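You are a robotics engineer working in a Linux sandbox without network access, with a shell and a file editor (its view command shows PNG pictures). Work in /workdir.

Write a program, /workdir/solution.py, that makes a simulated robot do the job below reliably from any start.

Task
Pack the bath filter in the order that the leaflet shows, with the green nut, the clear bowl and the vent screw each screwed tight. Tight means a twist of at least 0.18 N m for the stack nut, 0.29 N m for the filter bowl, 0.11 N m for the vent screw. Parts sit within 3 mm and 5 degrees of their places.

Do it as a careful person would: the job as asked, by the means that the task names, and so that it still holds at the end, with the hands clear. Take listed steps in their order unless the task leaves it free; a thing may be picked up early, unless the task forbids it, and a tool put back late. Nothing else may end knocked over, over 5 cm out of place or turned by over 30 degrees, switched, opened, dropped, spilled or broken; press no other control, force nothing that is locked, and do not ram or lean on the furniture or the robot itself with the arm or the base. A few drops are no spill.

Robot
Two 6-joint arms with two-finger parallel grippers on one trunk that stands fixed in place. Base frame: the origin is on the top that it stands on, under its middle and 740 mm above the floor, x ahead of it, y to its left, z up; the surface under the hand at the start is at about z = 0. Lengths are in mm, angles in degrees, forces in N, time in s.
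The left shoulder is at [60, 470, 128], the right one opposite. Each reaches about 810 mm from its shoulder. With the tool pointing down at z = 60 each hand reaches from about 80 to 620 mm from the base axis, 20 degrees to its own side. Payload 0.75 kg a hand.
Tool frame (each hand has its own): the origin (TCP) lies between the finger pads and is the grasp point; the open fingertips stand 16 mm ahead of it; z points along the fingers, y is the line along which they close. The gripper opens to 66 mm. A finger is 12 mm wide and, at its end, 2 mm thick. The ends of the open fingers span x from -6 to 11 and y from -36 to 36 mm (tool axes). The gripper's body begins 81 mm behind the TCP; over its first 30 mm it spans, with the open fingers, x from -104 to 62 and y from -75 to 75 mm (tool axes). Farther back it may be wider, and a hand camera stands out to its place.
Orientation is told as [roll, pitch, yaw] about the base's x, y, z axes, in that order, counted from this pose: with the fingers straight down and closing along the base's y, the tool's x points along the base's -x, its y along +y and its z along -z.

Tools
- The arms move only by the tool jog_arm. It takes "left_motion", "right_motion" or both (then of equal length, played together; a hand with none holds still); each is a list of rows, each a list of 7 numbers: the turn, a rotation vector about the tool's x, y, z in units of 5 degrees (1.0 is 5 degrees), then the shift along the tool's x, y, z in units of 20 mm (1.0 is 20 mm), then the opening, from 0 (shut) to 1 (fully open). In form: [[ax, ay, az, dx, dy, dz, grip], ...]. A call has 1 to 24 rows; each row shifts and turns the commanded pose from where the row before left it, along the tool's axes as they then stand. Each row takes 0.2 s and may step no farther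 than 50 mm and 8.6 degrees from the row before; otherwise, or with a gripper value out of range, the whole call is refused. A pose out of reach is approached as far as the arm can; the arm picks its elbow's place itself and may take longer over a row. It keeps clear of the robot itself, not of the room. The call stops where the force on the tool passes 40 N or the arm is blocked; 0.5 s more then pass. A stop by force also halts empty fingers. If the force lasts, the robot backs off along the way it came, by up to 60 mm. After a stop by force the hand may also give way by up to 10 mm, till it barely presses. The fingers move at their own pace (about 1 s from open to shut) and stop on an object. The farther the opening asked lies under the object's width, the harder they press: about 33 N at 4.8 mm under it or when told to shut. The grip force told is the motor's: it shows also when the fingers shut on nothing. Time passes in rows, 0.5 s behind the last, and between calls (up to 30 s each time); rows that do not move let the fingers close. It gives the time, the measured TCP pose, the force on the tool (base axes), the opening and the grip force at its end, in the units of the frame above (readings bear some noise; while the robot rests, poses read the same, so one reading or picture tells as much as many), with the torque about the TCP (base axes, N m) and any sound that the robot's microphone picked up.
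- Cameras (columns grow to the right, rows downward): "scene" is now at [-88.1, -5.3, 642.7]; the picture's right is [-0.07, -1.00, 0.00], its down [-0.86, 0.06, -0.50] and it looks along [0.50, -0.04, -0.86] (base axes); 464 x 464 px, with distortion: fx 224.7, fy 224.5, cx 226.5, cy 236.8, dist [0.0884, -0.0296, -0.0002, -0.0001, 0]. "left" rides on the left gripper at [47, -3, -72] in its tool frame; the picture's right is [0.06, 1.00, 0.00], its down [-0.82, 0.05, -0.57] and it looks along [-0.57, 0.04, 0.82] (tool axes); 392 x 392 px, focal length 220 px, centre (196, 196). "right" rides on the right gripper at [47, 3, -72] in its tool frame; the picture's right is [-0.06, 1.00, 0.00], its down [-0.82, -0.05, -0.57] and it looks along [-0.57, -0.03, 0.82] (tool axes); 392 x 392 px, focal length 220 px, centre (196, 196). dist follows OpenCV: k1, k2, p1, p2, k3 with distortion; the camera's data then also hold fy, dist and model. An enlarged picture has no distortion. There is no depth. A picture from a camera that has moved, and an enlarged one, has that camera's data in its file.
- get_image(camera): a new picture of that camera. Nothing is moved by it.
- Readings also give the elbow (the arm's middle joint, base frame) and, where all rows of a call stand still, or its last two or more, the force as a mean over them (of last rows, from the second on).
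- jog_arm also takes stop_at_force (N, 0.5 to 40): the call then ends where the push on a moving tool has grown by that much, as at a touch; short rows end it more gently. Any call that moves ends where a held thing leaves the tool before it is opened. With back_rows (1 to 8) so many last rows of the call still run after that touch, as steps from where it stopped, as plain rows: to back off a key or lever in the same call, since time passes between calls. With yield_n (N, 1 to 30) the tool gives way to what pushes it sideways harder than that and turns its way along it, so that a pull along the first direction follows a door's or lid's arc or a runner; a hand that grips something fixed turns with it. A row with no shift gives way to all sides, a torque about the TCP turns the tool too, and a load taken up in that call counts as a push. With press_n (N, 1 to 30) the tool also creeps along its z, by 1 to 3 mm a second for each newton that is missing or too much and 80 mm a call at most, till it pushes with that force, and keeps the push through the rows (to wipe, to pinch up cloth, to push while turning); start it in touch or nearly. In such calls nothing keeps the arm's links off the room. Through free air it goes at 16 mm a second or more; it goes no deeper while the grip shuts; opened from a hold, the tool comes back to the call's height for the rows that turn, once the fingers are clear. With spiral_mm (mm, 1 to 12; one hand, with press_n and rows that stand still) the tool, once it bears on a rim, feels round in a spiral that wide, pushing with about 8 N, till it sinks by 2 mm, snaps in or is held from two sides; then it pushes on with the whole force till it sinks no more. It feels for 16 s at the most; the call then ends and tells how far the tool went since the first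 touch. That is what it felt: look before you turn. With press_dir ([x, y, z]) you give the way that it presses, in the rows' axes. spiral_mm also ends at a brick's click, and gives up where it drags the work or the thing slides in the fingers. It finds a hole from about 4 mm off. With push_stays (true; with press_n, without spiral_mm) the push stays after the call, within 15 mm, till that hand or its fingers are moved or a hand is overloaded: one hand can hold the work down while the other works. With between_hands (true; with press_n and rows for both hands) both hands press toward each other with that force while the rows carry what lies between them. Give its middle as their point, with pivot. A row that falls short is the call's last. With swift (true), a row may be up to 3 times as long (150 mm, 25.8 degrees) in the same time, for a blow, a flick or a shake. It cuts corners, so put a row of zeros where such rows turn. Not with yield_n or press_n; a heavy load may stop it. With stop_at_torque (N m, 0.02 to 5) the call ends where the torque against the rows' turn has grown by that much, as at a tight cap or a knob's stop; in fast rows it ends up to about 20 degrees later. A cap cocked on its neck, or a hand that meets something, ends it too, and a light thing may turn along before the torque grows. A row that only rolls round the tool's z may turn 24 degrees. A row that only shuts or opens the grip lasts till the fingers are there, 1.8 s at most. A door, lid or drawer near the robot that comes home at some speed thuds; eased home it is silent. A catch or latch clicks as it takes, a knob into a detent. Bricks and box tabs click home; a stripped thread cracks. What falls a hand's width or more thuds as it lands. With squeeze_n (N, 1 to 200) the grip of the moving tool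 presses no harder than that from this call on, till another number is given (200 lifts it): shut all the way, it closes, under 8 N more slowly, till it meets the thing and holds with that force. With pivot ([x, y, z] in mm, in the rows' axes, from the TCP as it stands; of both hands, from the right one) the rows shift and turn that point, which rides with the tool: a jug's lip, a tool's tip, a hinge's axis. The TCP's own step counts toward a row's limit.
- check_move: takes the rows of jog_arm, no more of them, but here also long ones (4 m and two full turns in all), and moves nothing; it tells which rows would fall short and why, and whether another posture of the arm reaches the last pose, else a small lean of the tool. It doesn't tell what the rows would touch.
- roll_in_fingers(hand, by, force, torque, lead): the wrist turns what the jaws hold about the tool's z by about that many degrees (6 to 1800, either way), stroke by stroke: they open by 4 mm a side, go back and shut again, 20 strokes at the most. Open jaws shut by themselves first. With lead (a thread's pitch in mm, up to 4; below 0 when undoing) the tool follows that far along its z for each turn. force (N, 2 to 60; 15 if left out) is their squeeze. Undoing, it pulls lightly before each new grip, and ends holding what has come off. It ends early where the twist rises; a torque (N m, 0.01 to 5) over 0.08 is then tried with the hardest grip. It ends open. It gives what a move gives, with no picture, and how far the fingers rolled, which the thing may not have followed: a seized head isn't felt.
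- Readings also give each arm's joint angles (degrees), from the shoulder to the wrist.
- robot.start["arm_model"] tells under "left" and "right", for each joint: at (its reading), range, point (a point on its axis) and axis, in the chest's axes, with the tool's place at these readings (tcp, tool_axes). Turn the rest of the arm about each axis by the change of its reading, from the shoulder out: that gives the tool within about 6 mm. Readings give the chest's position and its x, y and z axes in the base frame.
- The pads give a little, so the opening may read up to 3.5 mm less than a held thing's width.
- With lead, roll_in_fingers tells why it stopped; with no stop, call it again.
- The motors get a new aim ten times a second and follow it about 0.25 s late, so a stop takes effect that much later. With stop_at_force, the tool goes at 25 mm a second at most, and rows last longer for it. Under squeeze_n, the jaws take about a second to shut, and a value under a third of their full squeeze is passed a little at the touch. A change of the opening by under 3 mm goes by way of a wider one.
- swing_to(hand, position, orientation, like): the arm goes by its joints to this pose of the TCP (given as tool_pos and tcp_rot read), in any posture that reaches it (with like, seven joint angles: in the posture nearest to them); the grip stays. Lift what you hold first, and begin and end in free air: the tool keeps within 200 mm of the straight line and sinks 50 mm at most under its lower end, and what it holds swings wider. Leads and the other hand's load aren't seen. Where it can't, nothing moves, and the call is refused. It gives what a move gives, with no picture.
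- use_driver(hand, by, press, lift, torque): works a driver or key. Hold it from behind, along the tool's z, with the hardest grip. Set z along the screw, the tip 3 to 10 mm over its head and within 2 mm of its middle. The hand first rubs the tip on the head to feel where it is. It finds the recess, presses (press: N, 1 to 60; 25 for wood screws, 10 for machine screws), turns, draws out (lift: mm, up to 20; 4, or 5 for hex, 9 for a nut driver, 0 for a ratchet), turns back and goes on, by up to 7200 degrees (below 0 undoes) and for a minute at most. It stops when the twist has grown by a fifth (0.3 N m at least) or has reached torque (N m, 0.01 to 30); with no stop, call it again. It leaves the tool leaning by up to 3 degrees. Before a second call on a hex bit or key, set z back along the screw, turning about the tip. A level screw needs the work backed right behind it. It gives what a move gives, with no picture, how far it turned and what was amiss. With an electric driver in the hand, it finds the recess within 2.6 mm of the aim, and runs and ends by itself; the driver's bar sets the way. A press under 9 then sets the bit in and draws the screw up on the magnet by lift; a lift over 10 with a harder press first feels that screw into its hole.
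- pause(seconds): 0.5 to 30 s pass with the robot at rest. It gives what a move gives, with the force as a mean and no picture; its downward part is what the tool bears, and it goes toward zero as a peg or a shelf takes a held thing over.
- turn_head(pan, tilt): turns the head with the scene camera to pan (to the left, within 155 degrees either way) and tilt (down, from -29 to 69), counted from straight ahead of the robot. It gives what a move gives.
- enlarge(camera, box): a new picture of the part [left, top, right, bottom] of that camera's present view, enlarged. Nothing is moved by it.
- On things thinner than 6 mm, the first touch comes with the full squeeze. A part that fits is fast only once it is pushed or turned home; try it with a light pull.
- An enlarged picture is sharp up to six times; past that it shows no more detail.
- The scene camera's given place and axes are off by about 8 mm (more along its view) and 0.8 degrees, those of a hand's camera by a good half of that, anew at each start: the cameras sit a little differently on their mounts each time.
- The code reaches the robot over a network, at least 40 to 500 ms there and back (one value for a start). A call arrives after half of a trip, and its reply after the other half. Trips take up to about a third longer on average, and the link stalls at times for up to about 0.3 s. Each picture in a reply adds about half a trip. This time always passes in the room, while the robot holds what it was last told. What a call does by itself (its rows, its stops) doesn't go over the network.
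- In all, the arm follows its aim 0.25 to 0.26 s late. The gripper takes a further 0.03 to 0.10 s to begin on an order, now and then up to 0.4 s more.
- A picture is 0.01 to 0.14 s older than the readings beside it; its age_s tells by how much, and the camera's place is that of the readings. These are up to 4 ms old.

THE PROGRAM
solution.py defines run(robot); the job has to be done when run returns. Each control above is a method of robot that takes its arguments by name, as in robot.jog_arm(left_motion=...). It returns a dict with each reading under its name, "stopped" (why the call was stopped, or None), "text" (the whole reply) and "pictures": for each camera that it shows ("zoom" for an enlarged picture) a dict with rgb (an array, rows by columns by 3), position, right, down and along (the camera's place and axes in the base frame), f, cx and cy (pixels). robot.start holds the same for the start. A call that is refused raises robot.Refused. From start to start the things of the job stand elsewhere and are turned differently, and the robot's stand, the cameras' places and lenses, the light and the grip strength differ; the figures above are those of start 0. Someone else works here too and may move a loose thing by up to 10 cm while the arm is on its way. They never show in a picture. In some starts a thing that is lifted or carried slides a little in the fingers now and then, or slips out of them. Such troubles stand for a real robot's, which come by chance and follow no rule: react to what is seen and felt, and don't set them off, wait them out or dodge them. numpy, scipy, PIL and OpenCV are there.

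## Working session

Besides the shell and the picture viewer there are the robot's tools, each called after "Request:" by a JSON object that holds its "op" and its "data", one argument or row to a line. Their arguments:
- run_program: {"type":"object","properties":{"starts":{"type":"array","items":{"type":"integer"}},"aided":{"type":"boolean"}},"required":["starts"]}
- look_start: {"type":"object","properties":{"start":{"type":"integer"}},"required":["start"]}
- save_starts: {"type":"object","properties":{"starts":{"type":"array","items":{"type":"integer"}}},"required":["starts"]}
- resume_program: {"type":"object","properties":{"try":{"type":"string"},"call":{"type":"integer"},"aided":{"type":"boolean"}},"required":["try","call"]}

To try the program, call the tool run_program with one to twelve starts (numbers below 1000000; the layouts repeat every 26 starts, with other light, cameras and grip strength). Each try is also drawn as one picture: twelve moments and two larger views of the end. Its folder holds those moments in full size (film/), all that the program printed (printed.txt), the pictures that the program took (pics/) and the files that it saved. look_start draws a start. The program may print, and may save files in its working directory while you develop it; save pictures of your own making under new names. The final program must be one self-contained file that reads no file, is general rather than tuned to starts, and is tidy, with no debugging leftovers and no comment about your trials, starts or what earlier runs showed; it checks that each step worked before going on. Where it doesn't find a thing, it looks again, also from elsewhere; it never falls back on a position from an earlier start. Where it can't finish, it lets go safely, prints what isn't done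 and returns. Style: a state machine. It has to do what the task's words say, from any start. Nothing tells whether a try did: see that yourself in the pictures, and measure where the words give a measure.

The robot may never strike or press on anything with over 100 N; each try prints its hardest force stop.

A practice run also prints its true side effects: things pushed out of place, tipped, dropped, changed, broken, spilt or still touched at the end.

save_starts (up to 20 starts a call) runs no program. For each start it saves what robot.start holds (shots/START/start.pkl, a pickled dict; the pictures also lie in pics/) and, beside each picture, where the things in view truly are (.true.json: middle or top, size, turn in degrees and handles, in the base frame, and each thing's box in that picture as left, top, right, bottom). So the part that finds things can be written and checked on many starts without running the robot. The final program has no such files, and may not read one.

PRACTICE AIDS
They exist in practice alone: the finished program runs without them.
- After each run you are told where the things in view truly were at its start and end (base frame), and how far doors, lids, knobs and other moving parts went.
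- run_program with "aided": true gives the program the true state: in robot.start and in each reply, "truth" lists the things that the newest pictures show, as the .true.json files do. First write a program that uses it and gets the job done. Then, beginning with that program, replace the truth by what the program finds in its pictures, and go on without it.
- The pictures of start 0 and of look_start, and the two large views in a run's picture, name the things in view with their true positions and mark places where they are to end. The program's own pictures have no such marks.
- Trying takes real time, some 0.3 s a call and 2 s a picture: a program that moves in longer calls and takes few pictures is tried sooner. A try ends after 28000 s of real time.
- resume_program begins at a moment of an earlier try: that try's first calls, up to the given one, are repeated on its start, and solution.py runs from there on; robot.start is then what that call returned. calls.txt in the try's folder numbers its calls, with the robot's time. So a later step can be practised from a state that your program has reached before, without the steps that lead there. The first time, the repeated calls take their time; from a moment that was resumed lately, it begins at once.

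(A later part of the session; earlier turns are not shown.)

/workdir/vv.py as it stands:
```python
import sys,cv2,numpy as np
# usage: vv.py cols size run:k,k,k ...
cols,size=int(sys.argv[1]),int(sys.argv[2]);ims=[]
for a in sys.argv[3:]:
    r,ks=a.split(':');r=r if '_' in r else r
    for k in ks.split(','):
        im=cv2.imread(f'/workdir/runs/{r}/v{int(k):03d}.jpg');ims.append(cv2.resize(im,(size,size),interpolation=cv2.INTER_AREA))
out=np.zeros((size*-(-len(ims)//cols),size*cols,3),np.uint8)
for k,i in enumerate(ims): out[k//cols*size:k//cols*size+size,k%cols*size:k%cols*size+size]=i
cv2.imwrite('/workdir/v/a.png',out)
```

Request:
{"op": "run_program", "data": {
  "starts": [164,174,157,173,140,141,142,143,144,145,146,149]
}}

```text
start 164: the program ran to its end; ended at 319 s after 145 calls; force stops 0; side effects: none; picture: runs/047_start164/film.png
truly, at the start (base frame, mm): seal ring middle [475.0, 150.0, 14.0], turned -90.0 degrees; grid disc middle [160.0, 76.0, 4.0], turned 139.0 degrees; felt pad middle [456.0, -210.0, 4.0], turned 57.0 degrees; grid disc middle [275.0, 75.0, 4.0], turned -5.0 degrees; carbon pad middle [190.0, -277.0, 4.0], turned 83.0 degrees; grid disc middle [479.0, 20.0, 4.0], turned -12.0 degrees; felt pad middle [384.0, -104.0, 4.0], turned 6.0 degrees; grid disc middle [359.0, 126.0, 4.0], turned -6.0 degrees; carbon pad middle [480.0, -110.0, 4.0], turned 40.0 degrees; grid disc middle [350.0, -180.0, 4.0], turned 134.0 degrees; felt pad middle [154.0, -126.0, 4.0], turned -26.0 degrees; press disc middle [489.0, -331.0, 4.0], turned 125.0 degrees; stack nut middle [361.0, 208.0, 7.0], turned -73.0 degrees; filter bowl middle [291.0, -35.0, 65.0], turned 172.0 degrees; vent screw middle [311.0,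 -107.0, 11.0], turned -27.0 degrees; trial strip middle [299.0, 342.0, 14.0], turned -93.0 degrees
truly, at the end (base frame, mm): seal ring middle [365.0, -3.0, 41.0], turned -108.0 degrees; grid disc middle [160.0, 76.0, 4.0], turned 139.0 degrees; felt pad middle [456.0, -210.0, 4.0], turned 57.0 degrees; grid disc middle [275.0, 75.0, 4.0], turned -5.0 degrees; carbon pad middle [190.0, -277.0, 4.0], turned 83.0 degrees; grid disc middle [479.0, 20.0, 4.0], turned -12.0 degrees; felt pad middle [384.0, -104.0, 4.0], turned 6.0 degrees; grid disc middle [359.0, 126.0, 4.0], turned -6.0 degrees; carbon pad middle [480.0, -110.0, 4.0], turned 40.0 degrees; grid disc middle [350.0, -180.0, 4.0], turned 134.0 degrees; felt pad middle [154.0, -126.0, 4.0], turned -26.0 degrees; press disc middle [489.0, -331.0, 4.0], turned 125.0 degrees; stack nut middle [361.0, 208.0, 7.0], turned -73.0 degrees; filter bowl middle [291.0, -35.0, 65.0], turned 172.0 degrees; vent screw middle [311.0, -107.0, 11.0], turned -27.0 degrees; rectifier middle [285.0, -635.0, 59.0], turned -90.0 degrees
Not done: seal ring, grid disc, felt pad, grid disc, carbon pad, grid disc, felt pad, grid disc, carbon pad, grid disc, felt pad, press disc, stack nut, filter bowl, vent screw
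ended at step 0 peak MB 258 cpu 31

start 174: the program ran to its end; ended at 1677 s after 842 calls; force stops 0; side effects: none; picture: runs/047_start174/film.png
truly, at the start (base frame, mm): seal ring middle [475.0, 100.0, 14.0], turned -90.0 degrees; grid disc middle [157.0, -34.0, 4.0], turned 151.0 degrees; felt pad middle [422.0, -371.0, 4.0], turned 105.0 degrees; grid disc middle [200.0, 81.0, 4.0], turned 70.0 degrees; carbon pad middle [382.0, -253.0, 4.0], turned -32.0 degrees; grid disc middle [364.0, 123.0, 4.0], turned 19.0 degrees; felt pad middle [466.0, -97.0, 4.0], turned 51.0 degrees; grid disc middle [254.0, -159.0, 4.0], turned -107.0 degrees; carbon pad middle [254.0, -231.0, 4.0], turned -21.0 degrees; grid disc middle [159.0, -136.0, 4.0], turned 148.0 degrees; felt pad middle [291.0, -368.0, 4.0], turned 97.0 degrees; press disc middle [455.0, -233.0, 4.0], turned -161.0 degrees; stack nut middle [446.0, 14.0, 7.0], turned -170.0 degrees; filter bowl middle [288.0, -38.0, 65.0], turned -59.0 degrees; vent screw middle [372.0, -175.0, 11.0], turned 151.0 degrees; trial strip middle [265.0, 292.0, 14.0], turned -93.0 degrees
truly, at the end (base frame, mm): seal ring middle [365.0, -49.0, 32.0], turned -71.0 degrees; grid disc middle [365.0, -50.0, 48.0], turned 124.0 degrees; felt pad middle [365.0, -50.0, 88.0], turned 143.0 degrees; grid disc middle [365.0, -50.0, 80.0], turned 47.0 degrees; carbon pad middle [365.0, -50.0, 72.0], turned -13.0 degrees; grid disc middle [365.0, -50.0, 64.0], turned 10.0 degrees; felt pad middle [364.0, -50.0, 120.0], turned 31.0 degrees; grid disc middle [364.0, -50.0, 112.0], turned 166.0 degrees; carbon pad middle [365.0, -51.0, 104.0], turned -66.0 degrees; grid disc middle [365.0, -50.0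, 96.0], turned 169.0 degrees; felt pad middle [364.0, -50.0, 56.0], turned 126.0 degrees; press disc middle [364.0, -50.0, 127.0], turned -149.0 degrees; stack nut middle [365.0, -50.0, 138.0], turned -40.0 degrees; filter bowl middle [365.0, -50.0, 99.0], turned -75.0 degrees; vent screw middle [365.0, -50.0, 168.0], turned 61.0 degrees; trial rack middle [355.0, 530.0, 70.0], turned -90.0 degrees
The filter is packed, and its nut, bowl and vent screw are tight.
ended at step 15 peak MB 255 cpu 38

start 157: the program ran to its end; ended at 4703 s after 1985 calls; force stops 0; side effects: none; picture: runs/047_start157/film.png
truly, at the start (base frame, mm): seal ring middle [425.0, 0.0, 14.0], turned -90.0 degrees; grid disc middle [494.0, 132.0, 4.0], turned 112.0 degrees; felt pad middle [132.0, -92.0, 4.0], turned 54.0 degrees; grid disc middle [285.0, 20.0, 4.0], turned 83.0 degrees; carbon pad middle [267.0, -48.0, 4.0], turned 95.0 degrees; grid disc middle [364.0, 89.0, 4.0], turned 127.0 degrees; felt pad middle [44.0, -340.0, 4.0], turned 151.0 degrees; grid disc middle [197.0, 88.0, 4.0], turned -84.0 degrees; carbon pad middle [426.0, -99.0, 4.0], turned 149.0 degrees; grid disc middle [389.0, -270.0, 4.0], turned 36.0 degrees; felt pad middle [211.0, -401.0, 4.0], turned 52.0 degrees; press disc middle [277.0, -294.0, 4.0], turned 27.0 degrees; stack nut middle [229.0, -127.0, 7.0], turned -9.0 degrees; filter bowl middle [310.0, -415.0, 65.0], turned 109.0 degrees; vent screw middle [391.0, -346.0, 11.0], turned 66.0 degrees; trial rack middle [305.0, 430.0, 70.0], turned -90.0 degrees
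truly, at the end (base frame, mm): seal ring middle [315.0, -150.0, 32.0], turned -112.0 degrees; grid disc middle [315.0, -150.0, 111.0], turned 3.0 degrees; felt pad middle [315.0, -150.0, 56.0], turned 27.0 degrees; grid disc middle [315.0, -150.0, 48.0], turned 72.0 degrees; carbon pad middle [315.0, -150.0, 72.0], turned 75.0 degrees; grid disc middle [315.0, -150.0, 95.0], turned 111.0 degrees; felt pad middle [315.0, -150.0, 119.0], turned -80.0 degrees; grid disc middle [315.0, -149.0, 80.0], turned -111.0 degrees; carbon pad middle [315.0, -150.0, 103.0], turned 156.0 degrees; grid disc middle [315.0, -150.0, 64.0], turned 54.0 degrees; felt pad middle [315.0, -150.0, 87.0], turned -177.0 degrees; press disc middle [315.0, -150.0, 127.0], turned 24.0 degrees; stack nut middle [315.0, -149.0, 138.0], turned 102.0 degrees; filter bowl middle [310.0, -415.0, 65.0], turned 109.0 degrees; vent screw middle [391.0, -346.0, 11.0], turned 66.0 degrees; trial rack middle [305.0, 430.0, 70.0], turned -90.0 degrees
Not done: stack nut, filter bowl, vent screw
ended at step 12 peak MB 258 cpu 45

start 173: the program ran to its end; ended at 1466 s after 803 calls; force stops 0; side effects: none; picture: runs/047_start173/film.png
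truly, at the start (base frame, mm): seal ring middle [475.0, 100.0, 14.0], turned -90.0 degrees; grid disc middle [308.0, 60.0, 4.0], turned 58.0 degrees; felt pad middle [116.0, -197.0, 4.0], turned 31.0 degrees; grid disc middle [549.0, 213.0, 4.0], turned -136.0 degrees; carbon pad middle [132.0, -277.0, 4.0], turned -165.0 degrees; grid disc middle [169.0, 162.0, 4.0], turned 161.0 degrees; felt pad middle [285.0, -178.0, 4.0], turned -149.0 degrees; grid disc middle [382.0, 151.0, 4.0], turned 155.0 degrees; carbon pad middle [426.0, -358.0, 4.0], turned -98.0 degrees; grid disc middle [380.0, 62.0, 4.0], turned 84.0 degrees; felt pad middle [118.0, -47.0, 4.0], turned 141.0 degrees; press disc middle [467.0, -133.0, 4.0], turned -82.0 degrees; stack nut middle [182.0, -104.0, 7.0], turned -26.0 degrees; filter bowl middle [475.0, 18.0, 65.0], turned 174.0 degrees; vent screw middle [375.0, 91.0, 10.0], turned -86.0 degrees; filter leaflet middle [621.0, -83.0, 133.0], turned -91.0 degrees
truly, at the end (base frame, mm): seal ring middle [365.0, -50.0, 32.0], turned -77.0 degrees; grid disc middle [365.0, -50.0, 48.0], turned 44.0 degrees; felt pad middle [365.0, -50.0, 88.0], turned 56.0 degrees; grid disc middle [365.0, -50.0, 96.0], turned -171.0 degrees; carbon pad middle [365.0, -50.0, 104.0], turned 120.0 degrees; grid disc middle [365.0, -50.0, 64.0], turned 133.0 degrees; felt pad middle [365.0, -50.0, 120.0], turned -157.0 degrees; grid disc middle [364.0, -50.0, 80.0], turned 142.0 degrees; carbon pad middle [365.0, -50.0, 72.0], turned -59.0 degrees; grid disc middle [365.0, -50.0, 112.0], turned 89.0 degrees; felt pad middle [365.0, -49.0, 56.0], turned 114.0 degrees; press disc middle [365.0, -51.0, 128.0], turned -56.0 degrees; stack nut middle [365.0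, -50.0, 139.0], turned 109.0 degrees; filter bowl middle [365.0, -50.0, 99.0], turned 127.0 degrees; vent screw middle [365.0, -50.0, 168.0], turned 34.0 degrees; trial rack middle [355.0, 530.0, 70.0], turned -90.0 degrees
The filter is packed, and its nut, bowl and vent screw are tight.
ended at step 15 peak MB 255 cpu 39

start 140: the program ran to its end; ended at 1485 s after 817 calls; force stops 1, the hardest at 40 N; side effects: none; picture: runs/047_start140/film.png
truly, at the start (base frame, mm): seal ring middle [475.0, 100.0, 14.0], turned -90.0 degrees; grid disc middle [383.0, 91.0, 4.0], turned 140.0 degrees; felt pad middle [279.0, -149.0, 4.0], turned 10.0 degrees; grid disc middle [381.0, 171.0, 4.0], turned 61.0 degrees; carbon pad middle [398.0, -340.0, 4.0], turned -97.0 degrees; grid disc middle [287.0, 156.0, 4.0], turned 68.0 degrees; felt pad middle [161.0, -218.0, 4.0], turned 129.0 degrees; grid disc middle [287.0, 22.0, 4.0], turned 69.0 degrees; carbon pad middle [386.0, -207.0, 4.0], turned -58.0 degrees; grid disc middle [162.0, 131.0, 4.0], turned 167.0 degrees; felt pad middle [176.0, -100.0, 4.0], turned -63.0 degrees; press disc middle [239.0, -217.0, 4.0], turned -80.0 degrees; stack nut middle [467.0, -3.0, 7.0], turned 153.0 degrees; filter bowl middle [474.0, -203.0, 65.0], turned -84.0 degrees; vent screw middle [310.0, 88.0, 11.0], turned -148.0 degrees; trial strip middle [265.0, 292.0, 14.0], turned -93.0 degrees
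truly, at the end (base frame, mm): seal ring middle [366.0, -50.0, 32.0], turned -69.0 degrees; grid disc middle [365.0, -50.0, 64.0], turned 133.0 degrees; felt pad middle [365.0, -50.0, 88.0], turned 8.0 degrees; grid disc middle [365.0, -50.0, 112.0], turned 45.0 degrees; carbon pad middle [365.0, -50.0, 104.0], turned -60.0 degrees; grid disc middle [365.0, -50.0, 80.0], turned 52.0 degrees; felt pad middle [365.0, -49.0, 120.0], turned 106.0 degrees; grid disc middle [365.0, -50.0, 48.0], turned 73.0 degrees; carbon pad middle [365.0, -50.0, 72.0], turned -44.0 degrees; grid disc middle [365.0, -50.0, 96.0], turned 140.0 degrees; felt pad middle [365.0, -50.0, 56.0], turned -81.0 degrees; press disc middle [365.0, -50.0, 128.0], turned -91.0 degrees; stack nut middle [365.0, -50.0, 139.0], turned -59.0 degrees; filter bowl middle [365.0, -50.0, 99.0], turned -84.0 degrees; vent screw middle [365.0, -50.0, 168.0], turned 85.0 degrees; trial rack middle [355.0, 530.0, 70.0], turned -90.0 degrees
The filter is packed, and its nut, bowl and vent screw are tight.
ended at step 15 peak MB 260 cpu 38

start 141: the program ran to its end; ended at 1377 s after 745 calls; force stops 0; side effects: none; picture: runs/047_start141/film.png
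truly, at the start (base frame, mm): seal ring middle [475.0, 100.0, 14.0], turned -90.0 degrees; grid disc middle [466.0, -83.0, 4.0], turned 109.0 degrees; felt pad middle [260.0, -32.0, 4.0], turned 89.0 degrees; grid disc middle [363.0, 126.0, 4.0], turned -68.0 degrees; carbon pad middle [305.0, -279.0, 4.0], turned -153.0 degrees; grid disc middle [501.0, 210.0, 4.0], turned -46.0 degrees; felt pad middle [171.0, 7.0, 4.0], turned 144.0 degrees; grid disc middle [229.0, 94.0, 4.0], turned 94.0 degrees; carbon pad middle [166.0, -186.0, 4.0], turned 50.0 degrees; grid disc middle [384.0, 43.0, 4.0], turned -1.0 degrees; felt pad middle [357.0, -179.0, 4.0], turned 46.0 degrees; press disc middle [91.0, -220.0, 4.0], turned 21.0 degrees; stack nut middle [467.0, -184.0, 7.0], turned -158.0 degrees; filter bowl middle [429.0, -312.0, 65.0], turned 100.0 degrees; vent screw middle [258.0, -362.0, 11.0], turned -106.0 degrees; trial strip middle [265.0, 292.0, 14.0], turned -93.0 degrees
truly, at the end (base frame, mm): seal ring middle [365.0, -50.0, 32.0], turned -69.0 degrees; grid disc middle [365.0, -50.0, 112.0], turned 50.0 degrees; felt pad middle [365.0, -50.0, 120.0], turned 77.0 degrees; grid disc middle [365.0, -50.0, 48.0], turned -76.0 degrees; carbon pad middle [365.0, -50.0, 104.0], turned -137.0 degrees; grid disc middle [365.0, -50.0, 80.0], turned -94.0 degrees; felt pad middle [365.0, -51.0, 56.0], turned 120.0 degrees; grid disc middle [365.0, -50.0, 64.0], turned 75.0 degrees; carbon pad middle [365.0, -51.0, 72.0], turned 70.0 degrees; grid disc middle [365.0, -50.0, 96.0], turned 21.0 degrees; felt pad middle [365.0, -49.0, 88.0], turned 55.0 degrees; press disc middle [365.0, -50.0, 128.0], turned -16.0 degrees; stack nut middle [365.0, -50.0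, 138.0], turned -28.0 degrees; filter bowl middle [365.0, -50.0, 99.0], turned 108.0 degrees; vent screw middle [365.0, -50.0, 168.0], turned -111.0 degrees; trial rack middle [355.0, 530.0, 70.0], turned -90.0 degrees
The filter is packed, and its nut, bowl and vent screw are tight.
ended at step 15 peak MB 258 cpu 33

start 142: the program ran to its end; ended at 1398 s after 785 calls; force stops 0; side effects: none; picture: runs/047_start142/film.png
truly, at the start (base frame, mm): seal ring middle [425.0, 150.0, 14.0], turned -90.0 degrees; grid disc middle [124.0, 134.0, 4.0], turned 100.0 degrees; felt pad middle [119.0, -73.0, 4.0], turned -147.0 degrees; grid disc middle [325.0, 182.0, 4.0], turned 78.0 degrees; carbon pad middle [283.0, -327.0, 4.0], turned 139.0 degrees; grid disc middle [223.0, 211.0, 4.0], turned 141.0 degrees; felt pad middle [157.0, -241.0, 4.0], turned -164.0 degrees; grid disc middle [231.0, 142.0, 4.0], turned -94.0 degrees; carbon pad middle [202.0, 59.0, 4.0], turned 49.0 degrees; grid disc middle [423.0, 21.0, 4.0], turned 140.0 degrees; felt pad middle [303.0, -120.0, 4.0], turned -48.0 degrees; press disc middle [376.0, -89.0, 4.0], turned -83.0 degrees; stack nut middle [336.0, 118.0, 7.0], turned -60.0 degrees; filter bowl middle [396.0, -177.0, 65.0], turned 103.0 degrees; vent screw middle [113.0, -136.0, 11.0], turned 140.0 degrees; trial strip middle [317.0, 347.0, 14.0], turned -95.0 degrees
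truly, at the end (base frame, mm): seal ring middle [314.0, -1.0, 32.0], turned -72.0 degrees; grid disc middle [315.0, 0.0, 48.0], turned 78.0 degrees; felt pad middle [315.0, -1.0, 88.0], turned -168.0 degrees; grid disc middle [316.0, 0.0, 80.0], turned 62.0 degrees; carbon pad middle [315.0, 0.0, 104.0], turned 146.0 degrees; grid disc middle [315.0, 0.0, 96.0], turned 117.0 degrees; felt pad middle [315.0, 0.0, 120.0], turned 175.0 degrees; grid disc middle [315.0, 0.0, 64.0], turned -104.0 degrees; carbon pad middle [315.0, 0.0, 72.0], turned 36.0 degrees; grid disc middle [316.0, 0.0, 112.0], turned 86.0 degrees; felt pad middle [315.0, 0.0, 56.0], turned -45.0 degrees; press disc middle [315.0, 0.0, 128.0], turned -62.0 degrees; stack nut middle [315.0, 0.0, 139.0], turned 86.0 degrees; filter bowl middle [315.0, 0.0, 99.0], turned 100.0 degrees; vent screw middle [315.0, 0.0, 168.0], turned 18.0 degrees; trial rack middle [305.0, 580.0, 70.0], turned -90.0 degrees
The filter is packed, and its nut, bowl and vent screw are tight.
ended at step 15 peak MB 260 cpu 37

start 143: the program ran to its end; ended at 1405 s after 811 calls; force stops 0; side effects: none; picture: runs/047_start143/film.png
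truly, at the start (base frame, mm): seal ring middle [475.0, 100.0, 14.0], turned -90.0 degrees; grid disc middle [395.0, 151.0, 4.0], turned 44.0 degrees; felt pad middle [245.0, -24.0, 4.0], turned 45.0 degrees; grid disc middle [314.0, 194.0, 4.0], turned 12.0 degrees; carbon pad middle [240.0, -157.0, 4.0], turned -167.0 degrees; grid disc middle [208.0, 142.0, 4.0], turned -82.0 degrees; felt pad middle [158.0, -108.0, 4.0], turned 138.0 degrees; grid disc middle [348.0, -191.0, 4.0], turned 20.0 degrees; carbon pad middle [290.0, -342.0, 4.0], turned -68.0 degrees; grid disc middle [136.0, 159.0, 4.0], turned -82.0 degrees; felt pad middle [92.0, -198.0, 4.0], turned -61.0 degrees; press disc middle [488.0, 15.0, 4.0], turned 93.0 degrees; stack nut middle [471.0, -131.0, 7.0], turned 14.0 degrees; filter bowl middle [436.0, -315.0, 65.0], turned -121.0 degrees; vent screw middle [285.0, 86.0, 11.0], turned 9.0 degrees; trial strip middle [265.0, 292.0, 14.0], turned -93.0 degrees
truly, at the end (base frame, mm): seal ring middle [366.0, -51.0, 32.0], turned -77.0 degrees; grid disc middle [366.0, -50.0, 80.0], turned 28.0 degrees; felt pad middle [366.0, -50.0, 56.0], turned 32.0 degrees; grid disc middle [365.0, -51.0, 96.0], turned 10.0 degrees; carbon pad middle [365.0, -50.0, 72.0], turned -153.0 degrees; grid disc middle [365.0, -50.0, 64.0], turned -104.0 degrees; felt pad middle [365.0, -51.0, 88.0], turned 157.0 degrees; grid disc middle [366.0, -50.0, 48.0], turned 31.0 degrees; carbon pad middle [365.0, -50.0, 104.0], turned -61.0 degrees; grid disc middle [365.0, -50.0, 112.0], turned -100.0 degrees; felt pad middle [365.0, -50.0, 120.0], turned -35.0 degrees; press disc middle [364.0, -50.0, 128.0], turned 99.0 degrees; stack nut middle [365.0, -50.0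, 139.0], turned -135.0 degrees; filter bowl middle [365.0, -50.0, 99.0], turned -95.0 degrees; vent screw middle [365.0, -50.0, 168.0], turned -96.0 degrees; trial rack middle [355.0, 530.0, 70.0], turned -90.0 degrees
The filter is packed, and its nut, bowl and vent screw are tight.
ended at step 15 peak MB 257 cpu 37

start 144: the program ran to its end; ended at 1395 s after 789 calls; force stops 0; side effects: none; picture: runs/047_start144/film.png
truly, at the start (base frame, mm): seal ring middle [425.0, 150.0, 14.0], turned -90.0 degrees; grid disc middle [161.0, 57.0, 4.0], turned 17.0 degrees; felt pad middle [241.0, -209.0, 4.0], turned -87.0 degrees; grid disc middle [205.0, 217.0, 4.0], turned -70.0 degrees; carbon pad middle [377.0, -175.0, 4.0], turned -67.0 degrees; grid disc middle [199.0, -129.0, 4.0], turned 22.0 degrees; felt pad middle [345.0, 112.0, 4.0], turned 167.0 degrees; grid disc middle [283.0, -130.0, 4.0], turned 80.0 degrees; carbon pad middle [426.0, 58.0, 4.0], turned 12.0 degrees; grid disc middle [254.0, 125.0, 4.0], turned -174.0 degrees; felt pad middle [388.0, -78.0, 4.0], turned 104.0 degrees; press disc middle [404.0, -273.0, 4.0], turned 74.0 degrees; stack nut middle [148.0, -211.0, 7.0], turned -11.0 degrees; filter bowl middle [70.0, -262.0, 65.0], turned -176.0 degrees; vent screw middle [117.0, -27.0, 11.0], turned -89.0 degrees; trial strip middle [351.0, 347.0, 14.0], turned -95.0 degrees
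truly, at the end (base frame, mm): seal ring middle [314.0, 0.0, 32.0], turned -73.0 degrees; grid disc middle [315.0, 0.0, 48.0], turned -4.0 degrees; felt pad middle [315.0, 0.0, 88.0], turned -81.0 degrees; grid disc middle [315.0, 0.0, 112.0], turned -81.0 degrees; carbon pad middle [315.0, 0.0, 104.0], turned -52.0 degrees; grid disc middle [315.0, 0.0, 80.0], turned 16.0 degrees; felt pad middle [315.0, 0.0, 56.0], turned 156.0 degrees; grid disc middle [315.0, -1.0, 96.0], turned 83.0 degrees; carbon pad middle [315.0, 0.0, 72.0], turned 40.0 degrees; grid disc middle [315.0, 0.0, 64.0], turned 173.0 degrees; felt pad middle [315.0, 0.0, 120.0], turned 105.0 degrees; press disc middle [315.0, 0.0, 128.0], turned 106.0 degrees; stack nut middle [315.0, 0.0, 139.0], turned -104.0 degrees; filter bowl middle [315.0, 0.0, 99.0], turned 158.0 degrees; vent screw middle [315.0, 0.0, 168.0], turned 149.0 degrees; trial rack middle [305.0, 580.0, 70.0], turned -90.0 degrees
The filter is packed, and its nut, bowl and vent screw are tight.
ended at step 15 peak MB 255 cpu 36

start 145: the program ran to its end; ended at 1647 s after 825 calls; force stops 0; side effects: none; picture: runs/047_start145/film.png
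truly, at the start (base frame, mm): seal ring middle [475.0, 100.0, 14.0], turned -90.0 degrees; grid disc middle [210.0, 109.0, 4.0], turned -176.0 degrees; felt pad middle [292.0, 77.0, 4.0], turned 126.0 degrees; grid disc middle [395.0, 94.0, 4.0], turned 80.0 degrees; carbon pad middle [222.0, -19.0, 4.0], turned -21.0 degrees; grid disc middle [403.0, -186.0, 4.0], turned -133.0 degrees; felt pad middle [112.0, -61.0, 4.0], turned -37.0 degrees; grid disc middle [512.0, 241.0, 4.0], turned 114.0 degrees; carbon pad middle [344.0, -260.0, 4.0], turned -103.0 degrees; grid disc middle [363.0, 193.0, 4.0], turned -25.0 degrees; felt pad middle [125.0, -183.0, 4.0], turned 1.0 degrees; press disc middle [233.0, -311.0, 4.0], turned 70.0 degrees; stack nut middle [260.0, -212.0, 7.0], turned -22.0 degrees; filter bowl middle [428.0, -264.0, 65.0], turned -88.0 degrees; vent screw middle [464.0, 1.0, 11.0], turned -1.0 degrees; trial strip middle [265.0, 292.0, 14.0], turned -93.0 degrees
truly, at the end (base frame, mm): seal ring middle [364.0, -49.0, 32.0], turned -76.0 degrees; grid disc middle [366.0, -50.0, 112.0], turned 166.0 degrees; felt pad middle [365.0, -50.0, 56.0], turned 117.0 degrees; grid disc middle [365.0, -49.0, 48.0], turned 75.0 degrees; carbon pad middle [365.0, -51.0, 72.0], turned -38.0 degrees; grid disc middle [365.0, -49.0, 96.0], turned -78.0 degrees; felt pad middle [365.0, -49.0, 88.0], turned -61.0 degrees; grid disc middle [365.0, -50.0, 64.0], turned 82.0 degrees; carbon pad middle [365.0, -50.0, 104.0], turned -104.0 degrees; grid disc middle [366.0, -50.0, 80.0], turned -51.0 degrees; felt pad middle [365.0, -51.0, 120.0], turned -19.0 degrees; press disc middle [365.0, -50.0, 128.0], turned 52.0 degrees; stack nut middle [365.0,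 -50.0, 139.0], turned 96.0 degrees; filter bowl middle [365.0, -50.0, 99.0], turned -86.0 degrees; vent screw middle [365.0, -50.0, 168.0], turned -77.0 degrees; trial rack middle [355.0, 530.0, 70.0], turned -90.0 degrees
The filter is packed, and its nut, bowl and vent screw are tight.
ended at step 15 peak MB 259 cpu 39

start 146: the program ran to its end; ended at 1399 s after 784 calls; force stops 0; side effects: none; picture: runs/047_start146/film.png
truly, at the start (base frame, mm): seal ring middle [425.0, 0.0, 14.0], turned -90.0 degrees; grid disc middle [161.0, 68.0, 4.0], turned -100.0 degrees; felt pad middle [408.0, -116.0, 4.0], turned 147.0 degrees; grid disc middle [410.0, -197.0, 4.0], turned 97.0 degrees; carbon pad middle [419.0, -488.0, 4.0], turned -8.0 degrees; grid disc middle [190.0, -24.0, 4.0], turned -69.0 degrees; felt pad middle [406.0, -402.0, 4.0], turned 70.0 degrees; grid disc middle [256.0, -250.0, 4.0], turned 113.0 degrees; carbon pad middle [74.0, -258.0, 4.0], turned -173.0 degrees; grid disc middle [298.0, 19.0, 4.0], turned 36.0 degrees; felt pad middle [183.0, -117.0, 4.0], turned -153.0 degrees; press disc middle [279.0, -334.0, 4.0], turned 23.0 degrees; stack nut middle [241.0, -472.0, 7.0], turned -59.0 degrees; filter bowl middle [400.0, -288.0, 65.0], turned 94.0 degrees; vent screw middle [322.0, -232.0, 11.0], turned 114.0 degrees; trial rack middle [305.0, 430.0, 70.0], turned -90.0 degrees
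truly, at the end (base frame, mm): seal ring middle [315.0, -151.0, 32.0], turned -120.0 degrees; grid disc middle [315.0, -150.0, 80.0], turned -127.0 degrees; felt pad middle [315.0, -150.0, 120.0], turned -48.0 degrees; grid disc middle [315.0, -150.0, 112.0], turned -1.0 degrees; carbon pad middle [315.0, -150.0, 72.0], turned 45.0 degrees; grid disc middle [315.0, -149.0, 48.0], turned -91.0 degrees; felt pad middle [315.0, -150.0, 88.0], turned 115.0 degrees; grid disc middle [315.0, -150.0, 96.0], turned 106.0 degrees; carbon pad middle [315.0, -149.0, 104.0], turned 103.0 degrees; grid disc middle [315.0, -150.0, 64.0], turned 27.0 degrees; felt pad middle [315.0, -149.0, 56.0], turned -171.0 degrees; press disc middle [314.0, -150.0, 128.0], turned 31.0 degrees; stack nut middle [315.0, -150.0, 139.0], turned 143.0 degrees; filter bowl middle [315.0, -150.0, 99.0], turned 115.0 degrees; vent screw middle [315.0, -150.0, 168.0], turned -38.0 degrees; trial rack middle [305.0, 430.0, 70.0], turned -90.0 degrees
The filter is packed, and its nut, bowl and vent screw are tight.
ended at step 15 peak MB 254 cpu 39

start 149: the program ran to its end; ended at 1623 s after 810 calls; force stops 0; side effects: none; picture: runs/047_start149/film.png
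truly, at the start (base frame, mm): seal ring middle [475.0, 0.0, 14.0], turned -90.0 degrees; grid disc middle [182.0, -110.0, 4.0], turned -171.0 degrees; felt pad middle [346.0, -272.0, 4.0], turned -2.0 degrees; grid disc middle [458.0, -106.0, 4.0], turned 0.0 degrees; carbon pad middle [96.0, -185.0, 4.0], turned -81.0 degrees; grid disc middle [393.0, 106.0, 4.0], turned -71.0 degrees; felt pad middle [344.0, -459.0, 4.0], turned 159.0 degrees; grid disc middle [112.0, 36.0, 4.0], turned -84.0 degrees; carbon pad middle [193.0, -185.0, 4.0], turned 45.0 degrees; grid disc middle [349.0, -22.0, 4.0], turned -129.0 degrees; felt pad middle [429.0, -306.0, 4.0], turned 19.0 degrees; press disc middle [280.0, -312.0, 4.0], turned -26.0 degrees; stack nut middle [200.0, 20.0, 7.0], turned 158.0 degrees; filter bowl middle [469.0, -218.0, 65.0], turned -109.0 degrees; vent screw middle [253.0, -128.0, 11.0], turned -89.0 degrees; trial rack middle [355.0, 430.0, 70.0], turned -90.0 degrees
truly, at the end (base frame, mm): seal ring middle [365.0, -151.0, 32.0], turned -119.0 degrees; grid disc middle [365.0, -150.0, 48.0], turned 159.0 degrees; felt pad middle [365.0, -150.0, 88.0], turned 0.0 degrees; grid disc middle [365.0, -150.0, 112.0], turned -63.0 degrees; carbon pad middle [365.0, -150.0, 72.0], turned -138.0 degrees; grid disc middle [365.0, -150.0, 80.0], turned -83.0 degrees; felt pad middle [365.0, -150.0, 120.0], turned -177.0 degrees; grid disc middle [364.0, -150.0, 96.0], turned -113.0 degrees; carbon pad middle [365.0, -150.0, 104.0], turned 67.0 degrees; grid disc middle [364.0, -150.0, 64.0], turned -140.0 degrees; felt pad middle [365.0, -149.0, 56.0], turned 42.0 degrees; press disc middle [365.0, -150.0, 127.0], turned -34.0 degrees; stack nut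 middle [365.0, -150.0, 138.0], turned -57.0 degrees; filter bowl middle [365.0, -150.0, 99.0], turned -100.0 degrees; vent screw middle [365.0, -150.0, 168.0], turned 146.0 degrees; trial rack middle [355.0, 430.0, 70.0], turned -90.0 degrees
The filter is packed, and its nut, bowl and vent screw are tight.
ended at step 15 peak MB 257 cpu 38
```

```bash
cd /workdir && python3 dig.py 047 | cut -c1-700; cut -c1-190 runs/047_start164/log.txt | tail -75
```

```text
047_start140 align5@240 align5@249 align5@259 align6@297 set_aside12@477 set_aside14@698 STOP[insert14@723:F]
    tw {12: '-0.02 0.51', 13: '0.07 0.08 0.64', 14: '0.22 0.36'} placed {0: (-0.41, 0.43), 12: (-0.19, 0.63), 13: (-0.06, 0.34), 14: (-0.51, 0.54)}
047_start141 
    tw {12: '0.51', 13: '0.67', 14: '0.42'} placed {0: (0.07, 0.45), 12: (-0.45, 0.65), 13: (0.04, 0.37), 14: (-0.06, 0.58)}
047_start142 align6@266 align9@362 set_aside11@420 held13@600=['-2.6', '-0.', '5.5', '1.52', '0.58', '0.47'] held14@692=['1.27', '0.96', '2.23', '2.21', '0.53', '0.47']
    tw {12: '0.12 0.20 0.27 0.32 0.37', 13: '0.08 0.65', 14: '0.24 0.44'} placed {0: (-0.38, 0.51), 12: (-0.21, 0.6), 13: (-0.54, 0.5), 14: (-0.37, 0.61)}
047_start143 align2@144 align2@155 align2@164 align4@236 set_aside14@701
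    tw {12: '0.12 0.55', 13: '0.70', 14: '0.39'} placed {0: (-0.73, 0.6), 12: (-0.43, 0.62), 13: (0.53, 0.47), 14: (-0.53, 0.52)}
047_start144 held0@73=['-0.41', '-0.01', '-0.', '1.91', '0.80', '0.49'] align2@148 align2@159 align2@169 align9@375 align9@388 align9@396 align11@457
    tw {12: '0.44', 13: '0.12 0.66', 14: '0.48'} placed {0: (0.06, 0.5), 12: (0.19, 0.5), 13: (0.7, 0.32), 14: (-0.5, 0.54)}
047_start145 align2@147 align7@332 set_aside14@699
    tw {12: '0.40', 13: '0.26 0.43 0.49 0.63', 14: '0.20 0.25 0.26 0.36'} placed {0: (-0.88, 0.46), 12: (-0.47, 0.75), 13: (0.28, 0.38), 14: (0.38, 0.6)}
047_start146 set_aside9@366 set_aside14@678
    tw {12: '0.49', 13: '0.43 0.62', 14: '0.47'} placed {0: (-0.02, 0.55), 12: (-0.32, 0.59), 13: (0.15, 0.5), 14: (-0.52, 0.59)}
047_start149 align0@81 set_aside9@375 back_off12@474 search12@483 held13@626=['-2.05', '-0.07', '5.82', '0.78', '0.58', '0.48']
    tw {12: '0.37', 13: '0.49 0.64', 14: '0.21 0.22 0.24 0.30'} placed {0: (-0.4, 0.52), 12: (-0.57, 0.71), 13: (0.7, 0.51), 14: (-0.63, 0.62)}
047_start157 align2@150 set_aside9@372 set_aside10@441 SOUND[screw12@527 'heard: thud']] lost12@540 search12@542 align12@561 inspect12@582 inspect12@721 inspect12@860 inspect12@1003 inspect12@1143 inspect12@1283 inspect12@1422 inspect12@1561 inspect12@1701 inspect12@1840 inspect12@1979 give_up12@1983
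    tw {} placed {0: (-0.55, 0.58), 12: (-3.4, 0.42)}
047_start164 survey0@50 give_up0@143
    tw {} placed {0: (7.47, 0.3)}
047_start173 align12@454 set_aside13@575 set_aside14@687
    tw {12: '0.62', 13: '0.07 0.63', 14: '0.43'} placed {0: (-0.51, 0.53), 12: (-0.19, 0.73), 13: (0.38, 0.52), 14: (-0.71, 0.58)}
047_start174 set_aside0@67 search3@198 align9@426 set_aside12@513
    tw {12: '0.60', 13: '0.59', 14: '0.19 0.22 0.33'} placed {0: (-0.66, 0.44), 12: (-0.83, 0.65), 13: (0.08, 0.3), 14: (0.0, 0.62)}
   0    0.0 == survey 0
  50  108.6 misfit 0.53 head [362.23   2.81   0.  ] 0.63 ((seal, [471. 154.]), (grid, [ 349. -178.]), (grid, [476.  24.]), (grid, [156.  77.]), (grid, [271.  76.]), (grid, [355. 129.]), (fel
  50  108.6 == survey 0
  95  216.6 misfit 0.58 head [362.99   2.74   0.  ] 0.67 ((seal, [472. 153.]), (grid, [272.  76.]), (grid, [356. 129.]), (grid, [477.  24.]), (grid, [157.  77.]), (grid, [ 350. -178.]), (fel
  95  216.6 == gauge 0
  98    0.0 rod right [-0.18  0.12 -0.55] [v1]
 102    0.0 rod left [-0.49 -0.31  0.49] [v2]
 103  248.0 == choose 0
 103  248.0 choose seal ring left [471.95 153.47  13.8 ] 7.33 -77.54 29.00 False
 103  248.0 == approach 0
 106    0.0 look ([0.37 1.17 2.64], 1.00, 0.81, 0.00, 0.00) () [v3]
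 106    0.0 == grasp 0
 108    0.0 rod ([-0.22  2.62  2.48], 1.00, 0.95) [v4]
 109  258.3   sink [ 0.95 -0.44  0.19]
 109  258.3   centre [ 0.95 -0.44  0.19]
 109  258.3 force [ 1.3 -0.9  4.9]
 110  260.1 shut 55.50 [ 0.2  -1.19  1.87]
 111  261.8 == carry 0
 112  265.3 == align 0
 118    0.0   error left [-0.7  -0.06 -1.12]
 118    0.0   error right [ 0.28 -0.18  0.18]
 118    0.0 rod [v5]
 118    0.0 rod [v6]
 118    0.0 held 55.50 ([-1.34 -0.97  3.13], 1.58, 0.86, 0.50)
 118    0.0 == insert 0
 120  278.2   sink [ 0.09 -0.23  0.15]
 120  278.2   centre [ 0.09 -0.23  0.15]
 121  280.1 entered [-0.06  0.29  4.52]
 121  280.1 == lower 0
 122  281.1   sink [-0.43 -0.19 -5.53]
 124  284.0   sink [-0.36  0.49 -5.54]
 126  287.0   sink [-0.25 -1.14 -5.39]
 128  289.9   sink [-0.76  0.3  -5.39]
 130  292.6   sink [ 0.26 -1.01 -5.36]
 132  295.6   sink [-2.32 -1.41 -5.16]
 134  298.5   sink [-2.04  0.1  -5.41]
 135  300.0 == release 0
 139  307.0 == inspect 0
 143    0.0 rod [v7]
 143    0.0 rod [v8]
 143    0.0 placed ([0.28 0.04 7.47], 2.16, 0.90, 0.30)
 143    0.0 == give_up 0
```

```bash
cd /workdir && awk '/== choose 12/{f=1} f{print; n++} n>150{exit}' runs/047_start157/log.txt | cut -c1-170 | grep -v "== screw"
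```

```text
 503  685.7 == choose 12
 503  685.7 choose stack nut right [ 227.18 -127.79    9.  ] 7.50 33.96 0.00 False
 503  685.7 == approach 12
 507    0.0 look ([ 0.34  0.58 -0.34], 1.00, 1.00, 0.00, 0.00) () [v71]
 507    0.0 == grasp 12
 509    0.0 rod ([-0.05 -0.03 -0.08], 1.00, 0.82) [v72]
 510  697.6   sink [0.82 0.18 0.21]
 510  697.6   centre [0.82 0.18 0.21]
 510  697.6 force [2.1 0.8 4. ]
 511  698.6 shut 27.00 [0.58 0.61 0.61]
 512  700.1 == carry 12
 513  703.0 == align 12
 518    0.0   error right [-0.08  0.07  2.37]
 518    0.0   error left [ 0.23  0.1  -0.14]
 518    0.0 rod [v73]
 518    0.0 rod [v74]
 518    0.0 held 27.00 ([-0.16 -0.29  0.82], 0.79, 0.57, 0.60)
 518    0.0 == insert 12
 520  710.1   sink [ 0.16 -0.23  0.56]
 520  710.1   centre [ 0.16 -0.23  0.56]
 521  711.7 entered [-0.96 -0.26 -1.09]
 521  711.7 == start_thread 12
 523  718.2 started 149.96 6.96 [-7.   -0.98  6.96] True 0.04
 527 SOUND ['heard: thud']
 530  734.2   regrip [ 0.39 -1.29  0.42] [  51.12   11.09   87.27   -0.03   83.39 -149.99]
 531  735.6 == release 12
 535  743.9 == inspect 12
 539    0.0 rod [v75]
 539    0.0 rod [v76]
 539    0.0 placed ([ 0.49 -0.2   0.9 ], 0.00, 0.94, 0.27)
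 540  745.9 == lost 12
 540  745.9 LOST 39.30 [ 294.92 -175.59  237.75]
 542  747.5 == search 12
 552    0.0 search ((vent, [ 389. -347.]), (stac, [ 454. -171.]), (filt, [ 305. -414.])) [v77]
 552    0.0 == choose 12
 552    0.0 choose stack nut right [ 454.44 -171.26    9.  ] 2.36 147.14 0.00 False
 552    0.0 == approach 12
 555    0.0 look ([ 1.86  0.4  -6.92], 1.00, 0.94, 0.00, 0.00) () [v78]
 555    0.0 == grasp 12
 557    0.0 rod ([-1.25  1.13 -6.08], 1.00, 0.74) [v79]
 558  767.6   sink [ 0.03 -0.81  0.9 ]
 558  767.6   centre [ 0.03 -0.81  0.9 ]
 558  767.6 force [-3.2 -2.2  3.3]
 559  768.8 shut 25.90 [-0.42  0.27  0.98]
 560  770.3 == carry 12
 561  776.0 == align 12
 566    0.0   error right [-0.2   0.18  1.86]
 566    0.0   error left [-0.21 -0.09 -0.19]
 566    0.0 rod [v80]
 566    0.0 rod [v81]
 566    0.0 held 25.80 ([ 2.3  -0.25 -4.23], 1.22, 0.69, 0.53)
 566    0.0 == insert 12
 567  782.2   sink [ 0.08 -0.22  0.77]
 567  782.2   centre [ 0.08 -0.22  0.77]
 568  783.8 entered [0.07 0.22 4.31]
 568  783.8 == start_thread 12
 570  790.2 started 149.82 14.62 [-0.82 -0.83 14.62] True 0.05
 577  806.3   regrip [0.54 0.69 1.13] [  51.     10.68   88.59   -0.1    82.17 -150.1 ]
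 578  807.5 == release 12
 582  815.5 == inspect 12
 586    0.0 rod [v82]
 586    0.0 rod [v83]
 586    0.0 placed ([-0.06 -1.3  -3.54], 0.00, 0.76, 0.54)
 592  826.5   regrip [-0.26 -0.94 -0.58] [  51.01   11.01   89.21   -0.02   80.95 -150.09]
 597  845.3 stroke 131.20 150.17 0.05 25.10 [  0.74  -0.59 154.17]
 604  861.4   regrip [-0.59 -0.03 -0.69] [  50.97   10.89   89.36   -0.16   80.88 -150.01]
 609  880.1 stroke 131.20 149.75 0.01 25.30 [  0.55   0.01 155.59]
 616  895.6   regrip [-0.53 -0.11 -0.06] [  50.86   11.06   89.24    0.08   81.04 -150.16]
 621  914.7 stroke 131.20 149.96 -0.03 25.60 [  0.43   0.53 154.97]
 628  930.7   regrip [-0.57 -0.02 -0.58] [  50.95   10.95   89.3    -0.11   80.97 -150.14]
 633  949.6 stroke 131.20 149.97 0.00 26.80 [  0.83  -0.19 153.65]
 640  965.7   regrip [0.07 0.1  0.04] [  50.95   11.     89.35   -0.     81.04 -149.86]
 645  984.2 stroke 131.20 150.32 -0.03 25.20 [  0.64  -0.9  153.28]
 652 1000.3   regrip [-0.1   0.75  1.16] [  50.87   11.12   89.4     0.01   81.1  -150.04]
 657 1019.6 stroke 131.20 150.24 0.05 26.60 [  0.64  -1.2  153.15]
 664 1035.5   regrip [0.98 0.32 1.13] [  51.07   10.93   89.65   -0.09   80.85 -149.82]
 669 1053.9 stroke 131.20 150.25 0.03 26.80 [  1.15  -1.39 154.97]
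 676 1069.8   regrip [-0.38 -0.06 -1.1 ] [  50.91   10.79   89.42    0.01   80.82 -150.4 ]
 681 1088.8 stroke 131.20 149.63 0.02 25.10 [  0.64  -0.89 154.75]
 688 1104.5   regrip [-0.56 -0.53 -0.08] [  50.94   11.01   89.31   -0.02   80.85 -149.86]
 693 1123.3 stroke 131.20 150.14 0.03 26.80 [  0.84  -0.3  153.54]
 700 1138.9   regrip [-0.15 -0.1   0.73] [  50.97   11.02   89.45   -0.06   80.83 -150.03]
 705 1157.8 stroke 131.20 149.89 0.02 26.60 [  0.74   0.01 154.1 ]
 712 1173.7   regrip [-0.01  0.3   0.34] [  50.86   11.02   89.38    0.12   81.03 -150.47]
 717 1192.6 stroke 131.20 149.54 0.04 25.10 [  1.15  -0.9  154.59]
 717 1192.6 == release 12
 721 1200.7 == inspect 12
 725    0.0 rod [v84]
 725    0.0 rod [v85]
 725    0.0 placed ([ 0.4  -0.92 -3.52], 0.00, 0.76, 0.49)
 731 1211.7   regrip [ 0.19 -0.09 -0.65] [  50.96   11.05   89.14    0.04   81.28 -150.16]
 736 1230.4 stroke 131.20 150.02 0.04 25.10 [  0.95  -0.59 155.28]
 743 1246.0   regrip [-0.77 -0.25 -0.49] [  50.85   10.94   89.33    0.07   80.85 -150.06]
 748 1265.5 stroke 131.20 150.01 0.05 26.60 [  0.95  -0.69 154.78]
 755 1281.0   regrip [0.45 0.59 0.32] [  50.98   10.83   89.64   -0.06   80.83 -150.02]
 760 1301.7 stroke 131.20 150.08 0.01 26.70 [  1.16  -1.61 153.77]
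 767 1317.2   regrip [ 0.25 -0.13 -0.98] [  50.97   10.88   89.32    0.03   81.06 -149.94]
 772 1335.9 stroke 131.20 149.80 0.03 25.10 [  0.65  -0.28 155.59]
 779 1351.6   regrip [-0.52  0.13 -0.05] [  50.9    11.16   89.11   -0.04   81.26 -150.  ]
 784 1370.1 stroke 131.20 149.92 -0.02 26.60 [  0.63   0.22 154.37]
 791 1385.8   regrip [-0.67 -0.33 -0.18] [  50.92   10.99   89.32   -0.02   80.86 -150.08]
 796 1405.1 stroke 131.20 150.27 0.02 26.60 [  1.34  -0.19 153.68]
 803 1420.7   regrip [-0.35  0.2   1.03] [  50.92   11.01   89.53   -0.05   80.77 -149.78]
 808 1439.7 stroke 131.20 150.22 0.04 25.10 [  0.84  -1.2  152.35]
 815 1455.4   regrip [ 0.07 -0.11  0.53] [  50.93   11.01   89.42    0.08   80.9  -150.19]
 820 1474.9 stroke 131.20 149.61 0.05 26.60 [  1.45  -0.79 154.58]
 827 1490.5   regrip [0.04 0.19 0.32] [  50.99   10.88   89.57   -0.11   80.77 -150.09]
 832 1510.6 stroke 131.20 149.84 -0.02 26.60 [  0.95  -0.59 155.09]
 839 1526.1   regrip [-0.04  0.52 -0.86] [  50.94   10.95   89.23   -0.09   81.25 -149.75]
 844 1546.0 stroke 131.20 150.60 0.01 25.10 [  1.15  -0.79 155.47]
 851 1561.6   regrip [ 0.38 -0.13 -0.08] [  50.92   10.92   89.43    0.16   80.94 -150.21]
 856 1581.1 stroke 131.20 149.83 0.05 26.60 [  1.16  -1.   155.29]
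 856 1581.1 == release 12
 860 1589.2 == inspect 12
 864    0.0 rod [v86]
 864    0.0 rod [v87]
 864    0.0 placed ([ 0.46 -0.95 -3.46], 0.00, 0.76, 0.45)
 870 1600.1   regrip [0.38 0.63 0.04] [  50.96   10.98   89.38   -0.05   81.17 -150.14]
 875 1618.8 stroke 131.20 149.82 0.08 26.70 [  1.45  -1.39 154.17]
 882 1634.3   regrip [0.29 0.44 2.05] [  50.96   11.09   89.61   -0.04   80.83 -150.04]
 883 1635.5   regrip [0.2  0.14 0.76] [  50.95   11.16   89.26    0.01   81.19 -149.76]
 888 1654.2 stroke 131.20 150.64 0.05 25.10 [  1.05  -0.89 154.56]
```

```bash
cd /workdir && python3 vv.py 3 440 047_start164:5,6,4,7,8 && cp v/a.png v/b.png && python3 vv.py 4 340 047_start157:73,74,75,76,78,79,80,81 && grep misfit runs/047_start164/log.txt | sed 's/.*(stac/(stac/'; sed -n 119,136p runs/047_start164/replies.txt | cut -c1-200
```

```text
(stac, [356. 211.]), (vent, [ 309. -105.]), (filt, [288. -33.]))
(stac, [357. 211.]), (vent, [ 310. -105.]), (filt, [289. -33.]))
119 jog_arm {'left_motion': 2} left_tool_pos=[363.6, -0.1, 63.9] left_tcp_rot=[1.4, -27.5, -90.8] left_force=[-9.5, 11.9, 0.4] left_moment=[-0.16, -0.35, 0.05] left_width=55.5 left_grip_force=32.2 lef
120 jog_arm {'left_motion': 2} left_tool_pos=[364.0, 0.3, 53.9] left_tcp_rot=[1.1, -27.4, -90.8] left_force=[2.0, -0.5, 4.4] left_moment=[0.27, 0.18, -0.13] left_width=55.5 left_grip_force=32.8 left_j
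121 jog_arm {'left_motion': 5} left_tool_pos=[363.1, 0.2, 45.7] left_tcp_rot=[2.3, -27.9, -90.6] left_force=[6.6, -7.0, 3.8] left_moment=[0.34, 0.12, -0.09] left_width=55.5 left_grip_force=32.8 left_j
122 jog_arm {'left_motion': 1} left_tool_pos=[363.8, -0.1, 46.0] left_tcp_rot=[1.4, -27.8, -90.7] left_force=[-10.3, 14.3, 7.0] left_moment=[0.0, -0.41, 0.19] left_width=55.5 left_grip_force=33.0 left
123 jog_arm {'left_motion': 3} left_tool_pos=[364.1, -0.4, 55.5] left_tcp_rot=[1.4, -27.8, -91.2] left_force=[0.7, -1.7, -7.7] left_moment=[-0.25, -0.18, 0.13] left_width=55.5 left_grip_force=33.1 lef
124 jog_arm {'left_motion': 3} left_tool_pos=[364.6, -0.0, 45.9] left_tcp_rot=[1.0, -28.0, -90.9] left_force=[-0.9, 2.4, 15.5] left_moment=[0.49, -0.14, 0.02] left_width=55.4 left_grip_force=32.5 left
125 jog_arm {'left_motion': 3} left_tool_pos=[364.7, -0.4, 55.0] left_tcp_rot=[1.2, -27.6, -91.0] left_force=[1.8, -2.1, -7.6] left_moment=[-0.3, -0.18, 0.13] left_width=55.4 left_grip_force=32.2 left
126 jog_arm {'left_motion': 3} left_tool_pos=[363.4, 0.2, 45.8] left_tcp_rot=[0.9, -28.0, -90.3] left_force=[0.8, 2.3, 15.2] left_moment=[0.5, -0.1, 0.13] left_width=55.3 left_grip_force=32.5 left_joi
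127 jog_arm {'left_motion': 3} left_tool_pos=[363.1, 0.1, 55.4] left_tcp_rot=[1.0, -27.5, -90.8] left_force=[0.9, -2.4, -7.1] left_moment=[-0.26, -0.19, 0.14] left_width=55.4 left_grip_force=32.6 left
128 jog_arm {'left_motion': 3} left_tool_pos=[364.1, 0.8, 45.8] left_tcp_rot=[1.0, -27.9, -90.5] left_force=[-4.4, 5.5, 15.6] left_moment=[0.32, -0.06, 0.2] left_width=55.3 left_grip_force=32.2 left_j
129 jog_arm {'left_motion': 3} left_tool_pos=[364.2, 0.4, 54.2] left_tcp_rot=[1.1, -27.5, -91.0] left_force=[1.8, -1.5, -8.2] left_moment=[-0.29, -0.16, 0.12] left_width=55.4 left_grip_force=32.9 left
130 jog_arm {'left_motion': 2} left_tool_pos=[363.9, -0.6, 45.8] left_tcp_rot=[1.5, -27.7, -91.3] left_force=[-4.8, 10.6, 16.5] left_moment=[0.28, -0.01, 0.13] left_width=55.3 left_grip_force=32.0 lef
131 jog_arm {'left_motion': 3} left_tool_pos=[364.3, -2.0, 55.9] left_tcp_rot=[1.4, -27.5, -91.2] left_force=[4.3, -5.5, -7.2] left_moment=[-0.1, 0.02, 0.04] left_width=55.3 left_grip_force=32.6 left_
132 jog_arm {'left_motion': 3} left_tool_pos=[364.4, -0.7, 45.6] left_tcp_rot=[1.5, -27.9, -91.0] left_force=[0.4, 0.2, 16.7] left_moment=[0.41, -0.1, 0.07] left_width=55.3 left_grip_force=32.5 left_j
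133 jog_arm {'left_motion': 3} left_tool_pos=[365.2, -1.0, 54.5] left_tcp_rot=[1.2, -27.2, -90.7] left_force=[0.9, -1.2, -7.3] left_moment=[-0.29, -0.16, 0.16] left_width=55.3 left_grip_force=32.0 lef
134 jog_arm {'left_motion': 3} left_tool_pos=[364.3, -2.9, 45.8] left_tcp_rot=[1.0, -28.0, -90.3] left_force=[-1.4, 5.2, 19.3] left_moment=[0.39, 0.31, 0.07] left_width=55.1 left_grip_force=31.4 left_
135 jog_arm {'left_motion': 3} left_tool_pos=[363.3, -3.7, 56.9] left_tcp_rot=[1.3, -27.9, -90.9] left_force=[4.7, -6.1, -5.9] left_moment=[-0.21, -0.06, 0.11] left_width=55.0 left_grip_force=31.5 lef
136 jog_arm {'left_motion': 1} left_tool_pos=[363.8, -3.5, 56.4] left_tcp_rot=[1.6, -27.9, -91.1] left_force=[1.0, -2.0, -1.3] left_moment=[-0.12, -0.15, 0.07] left_width=55.0 left_grip_force=30.6 lef
```

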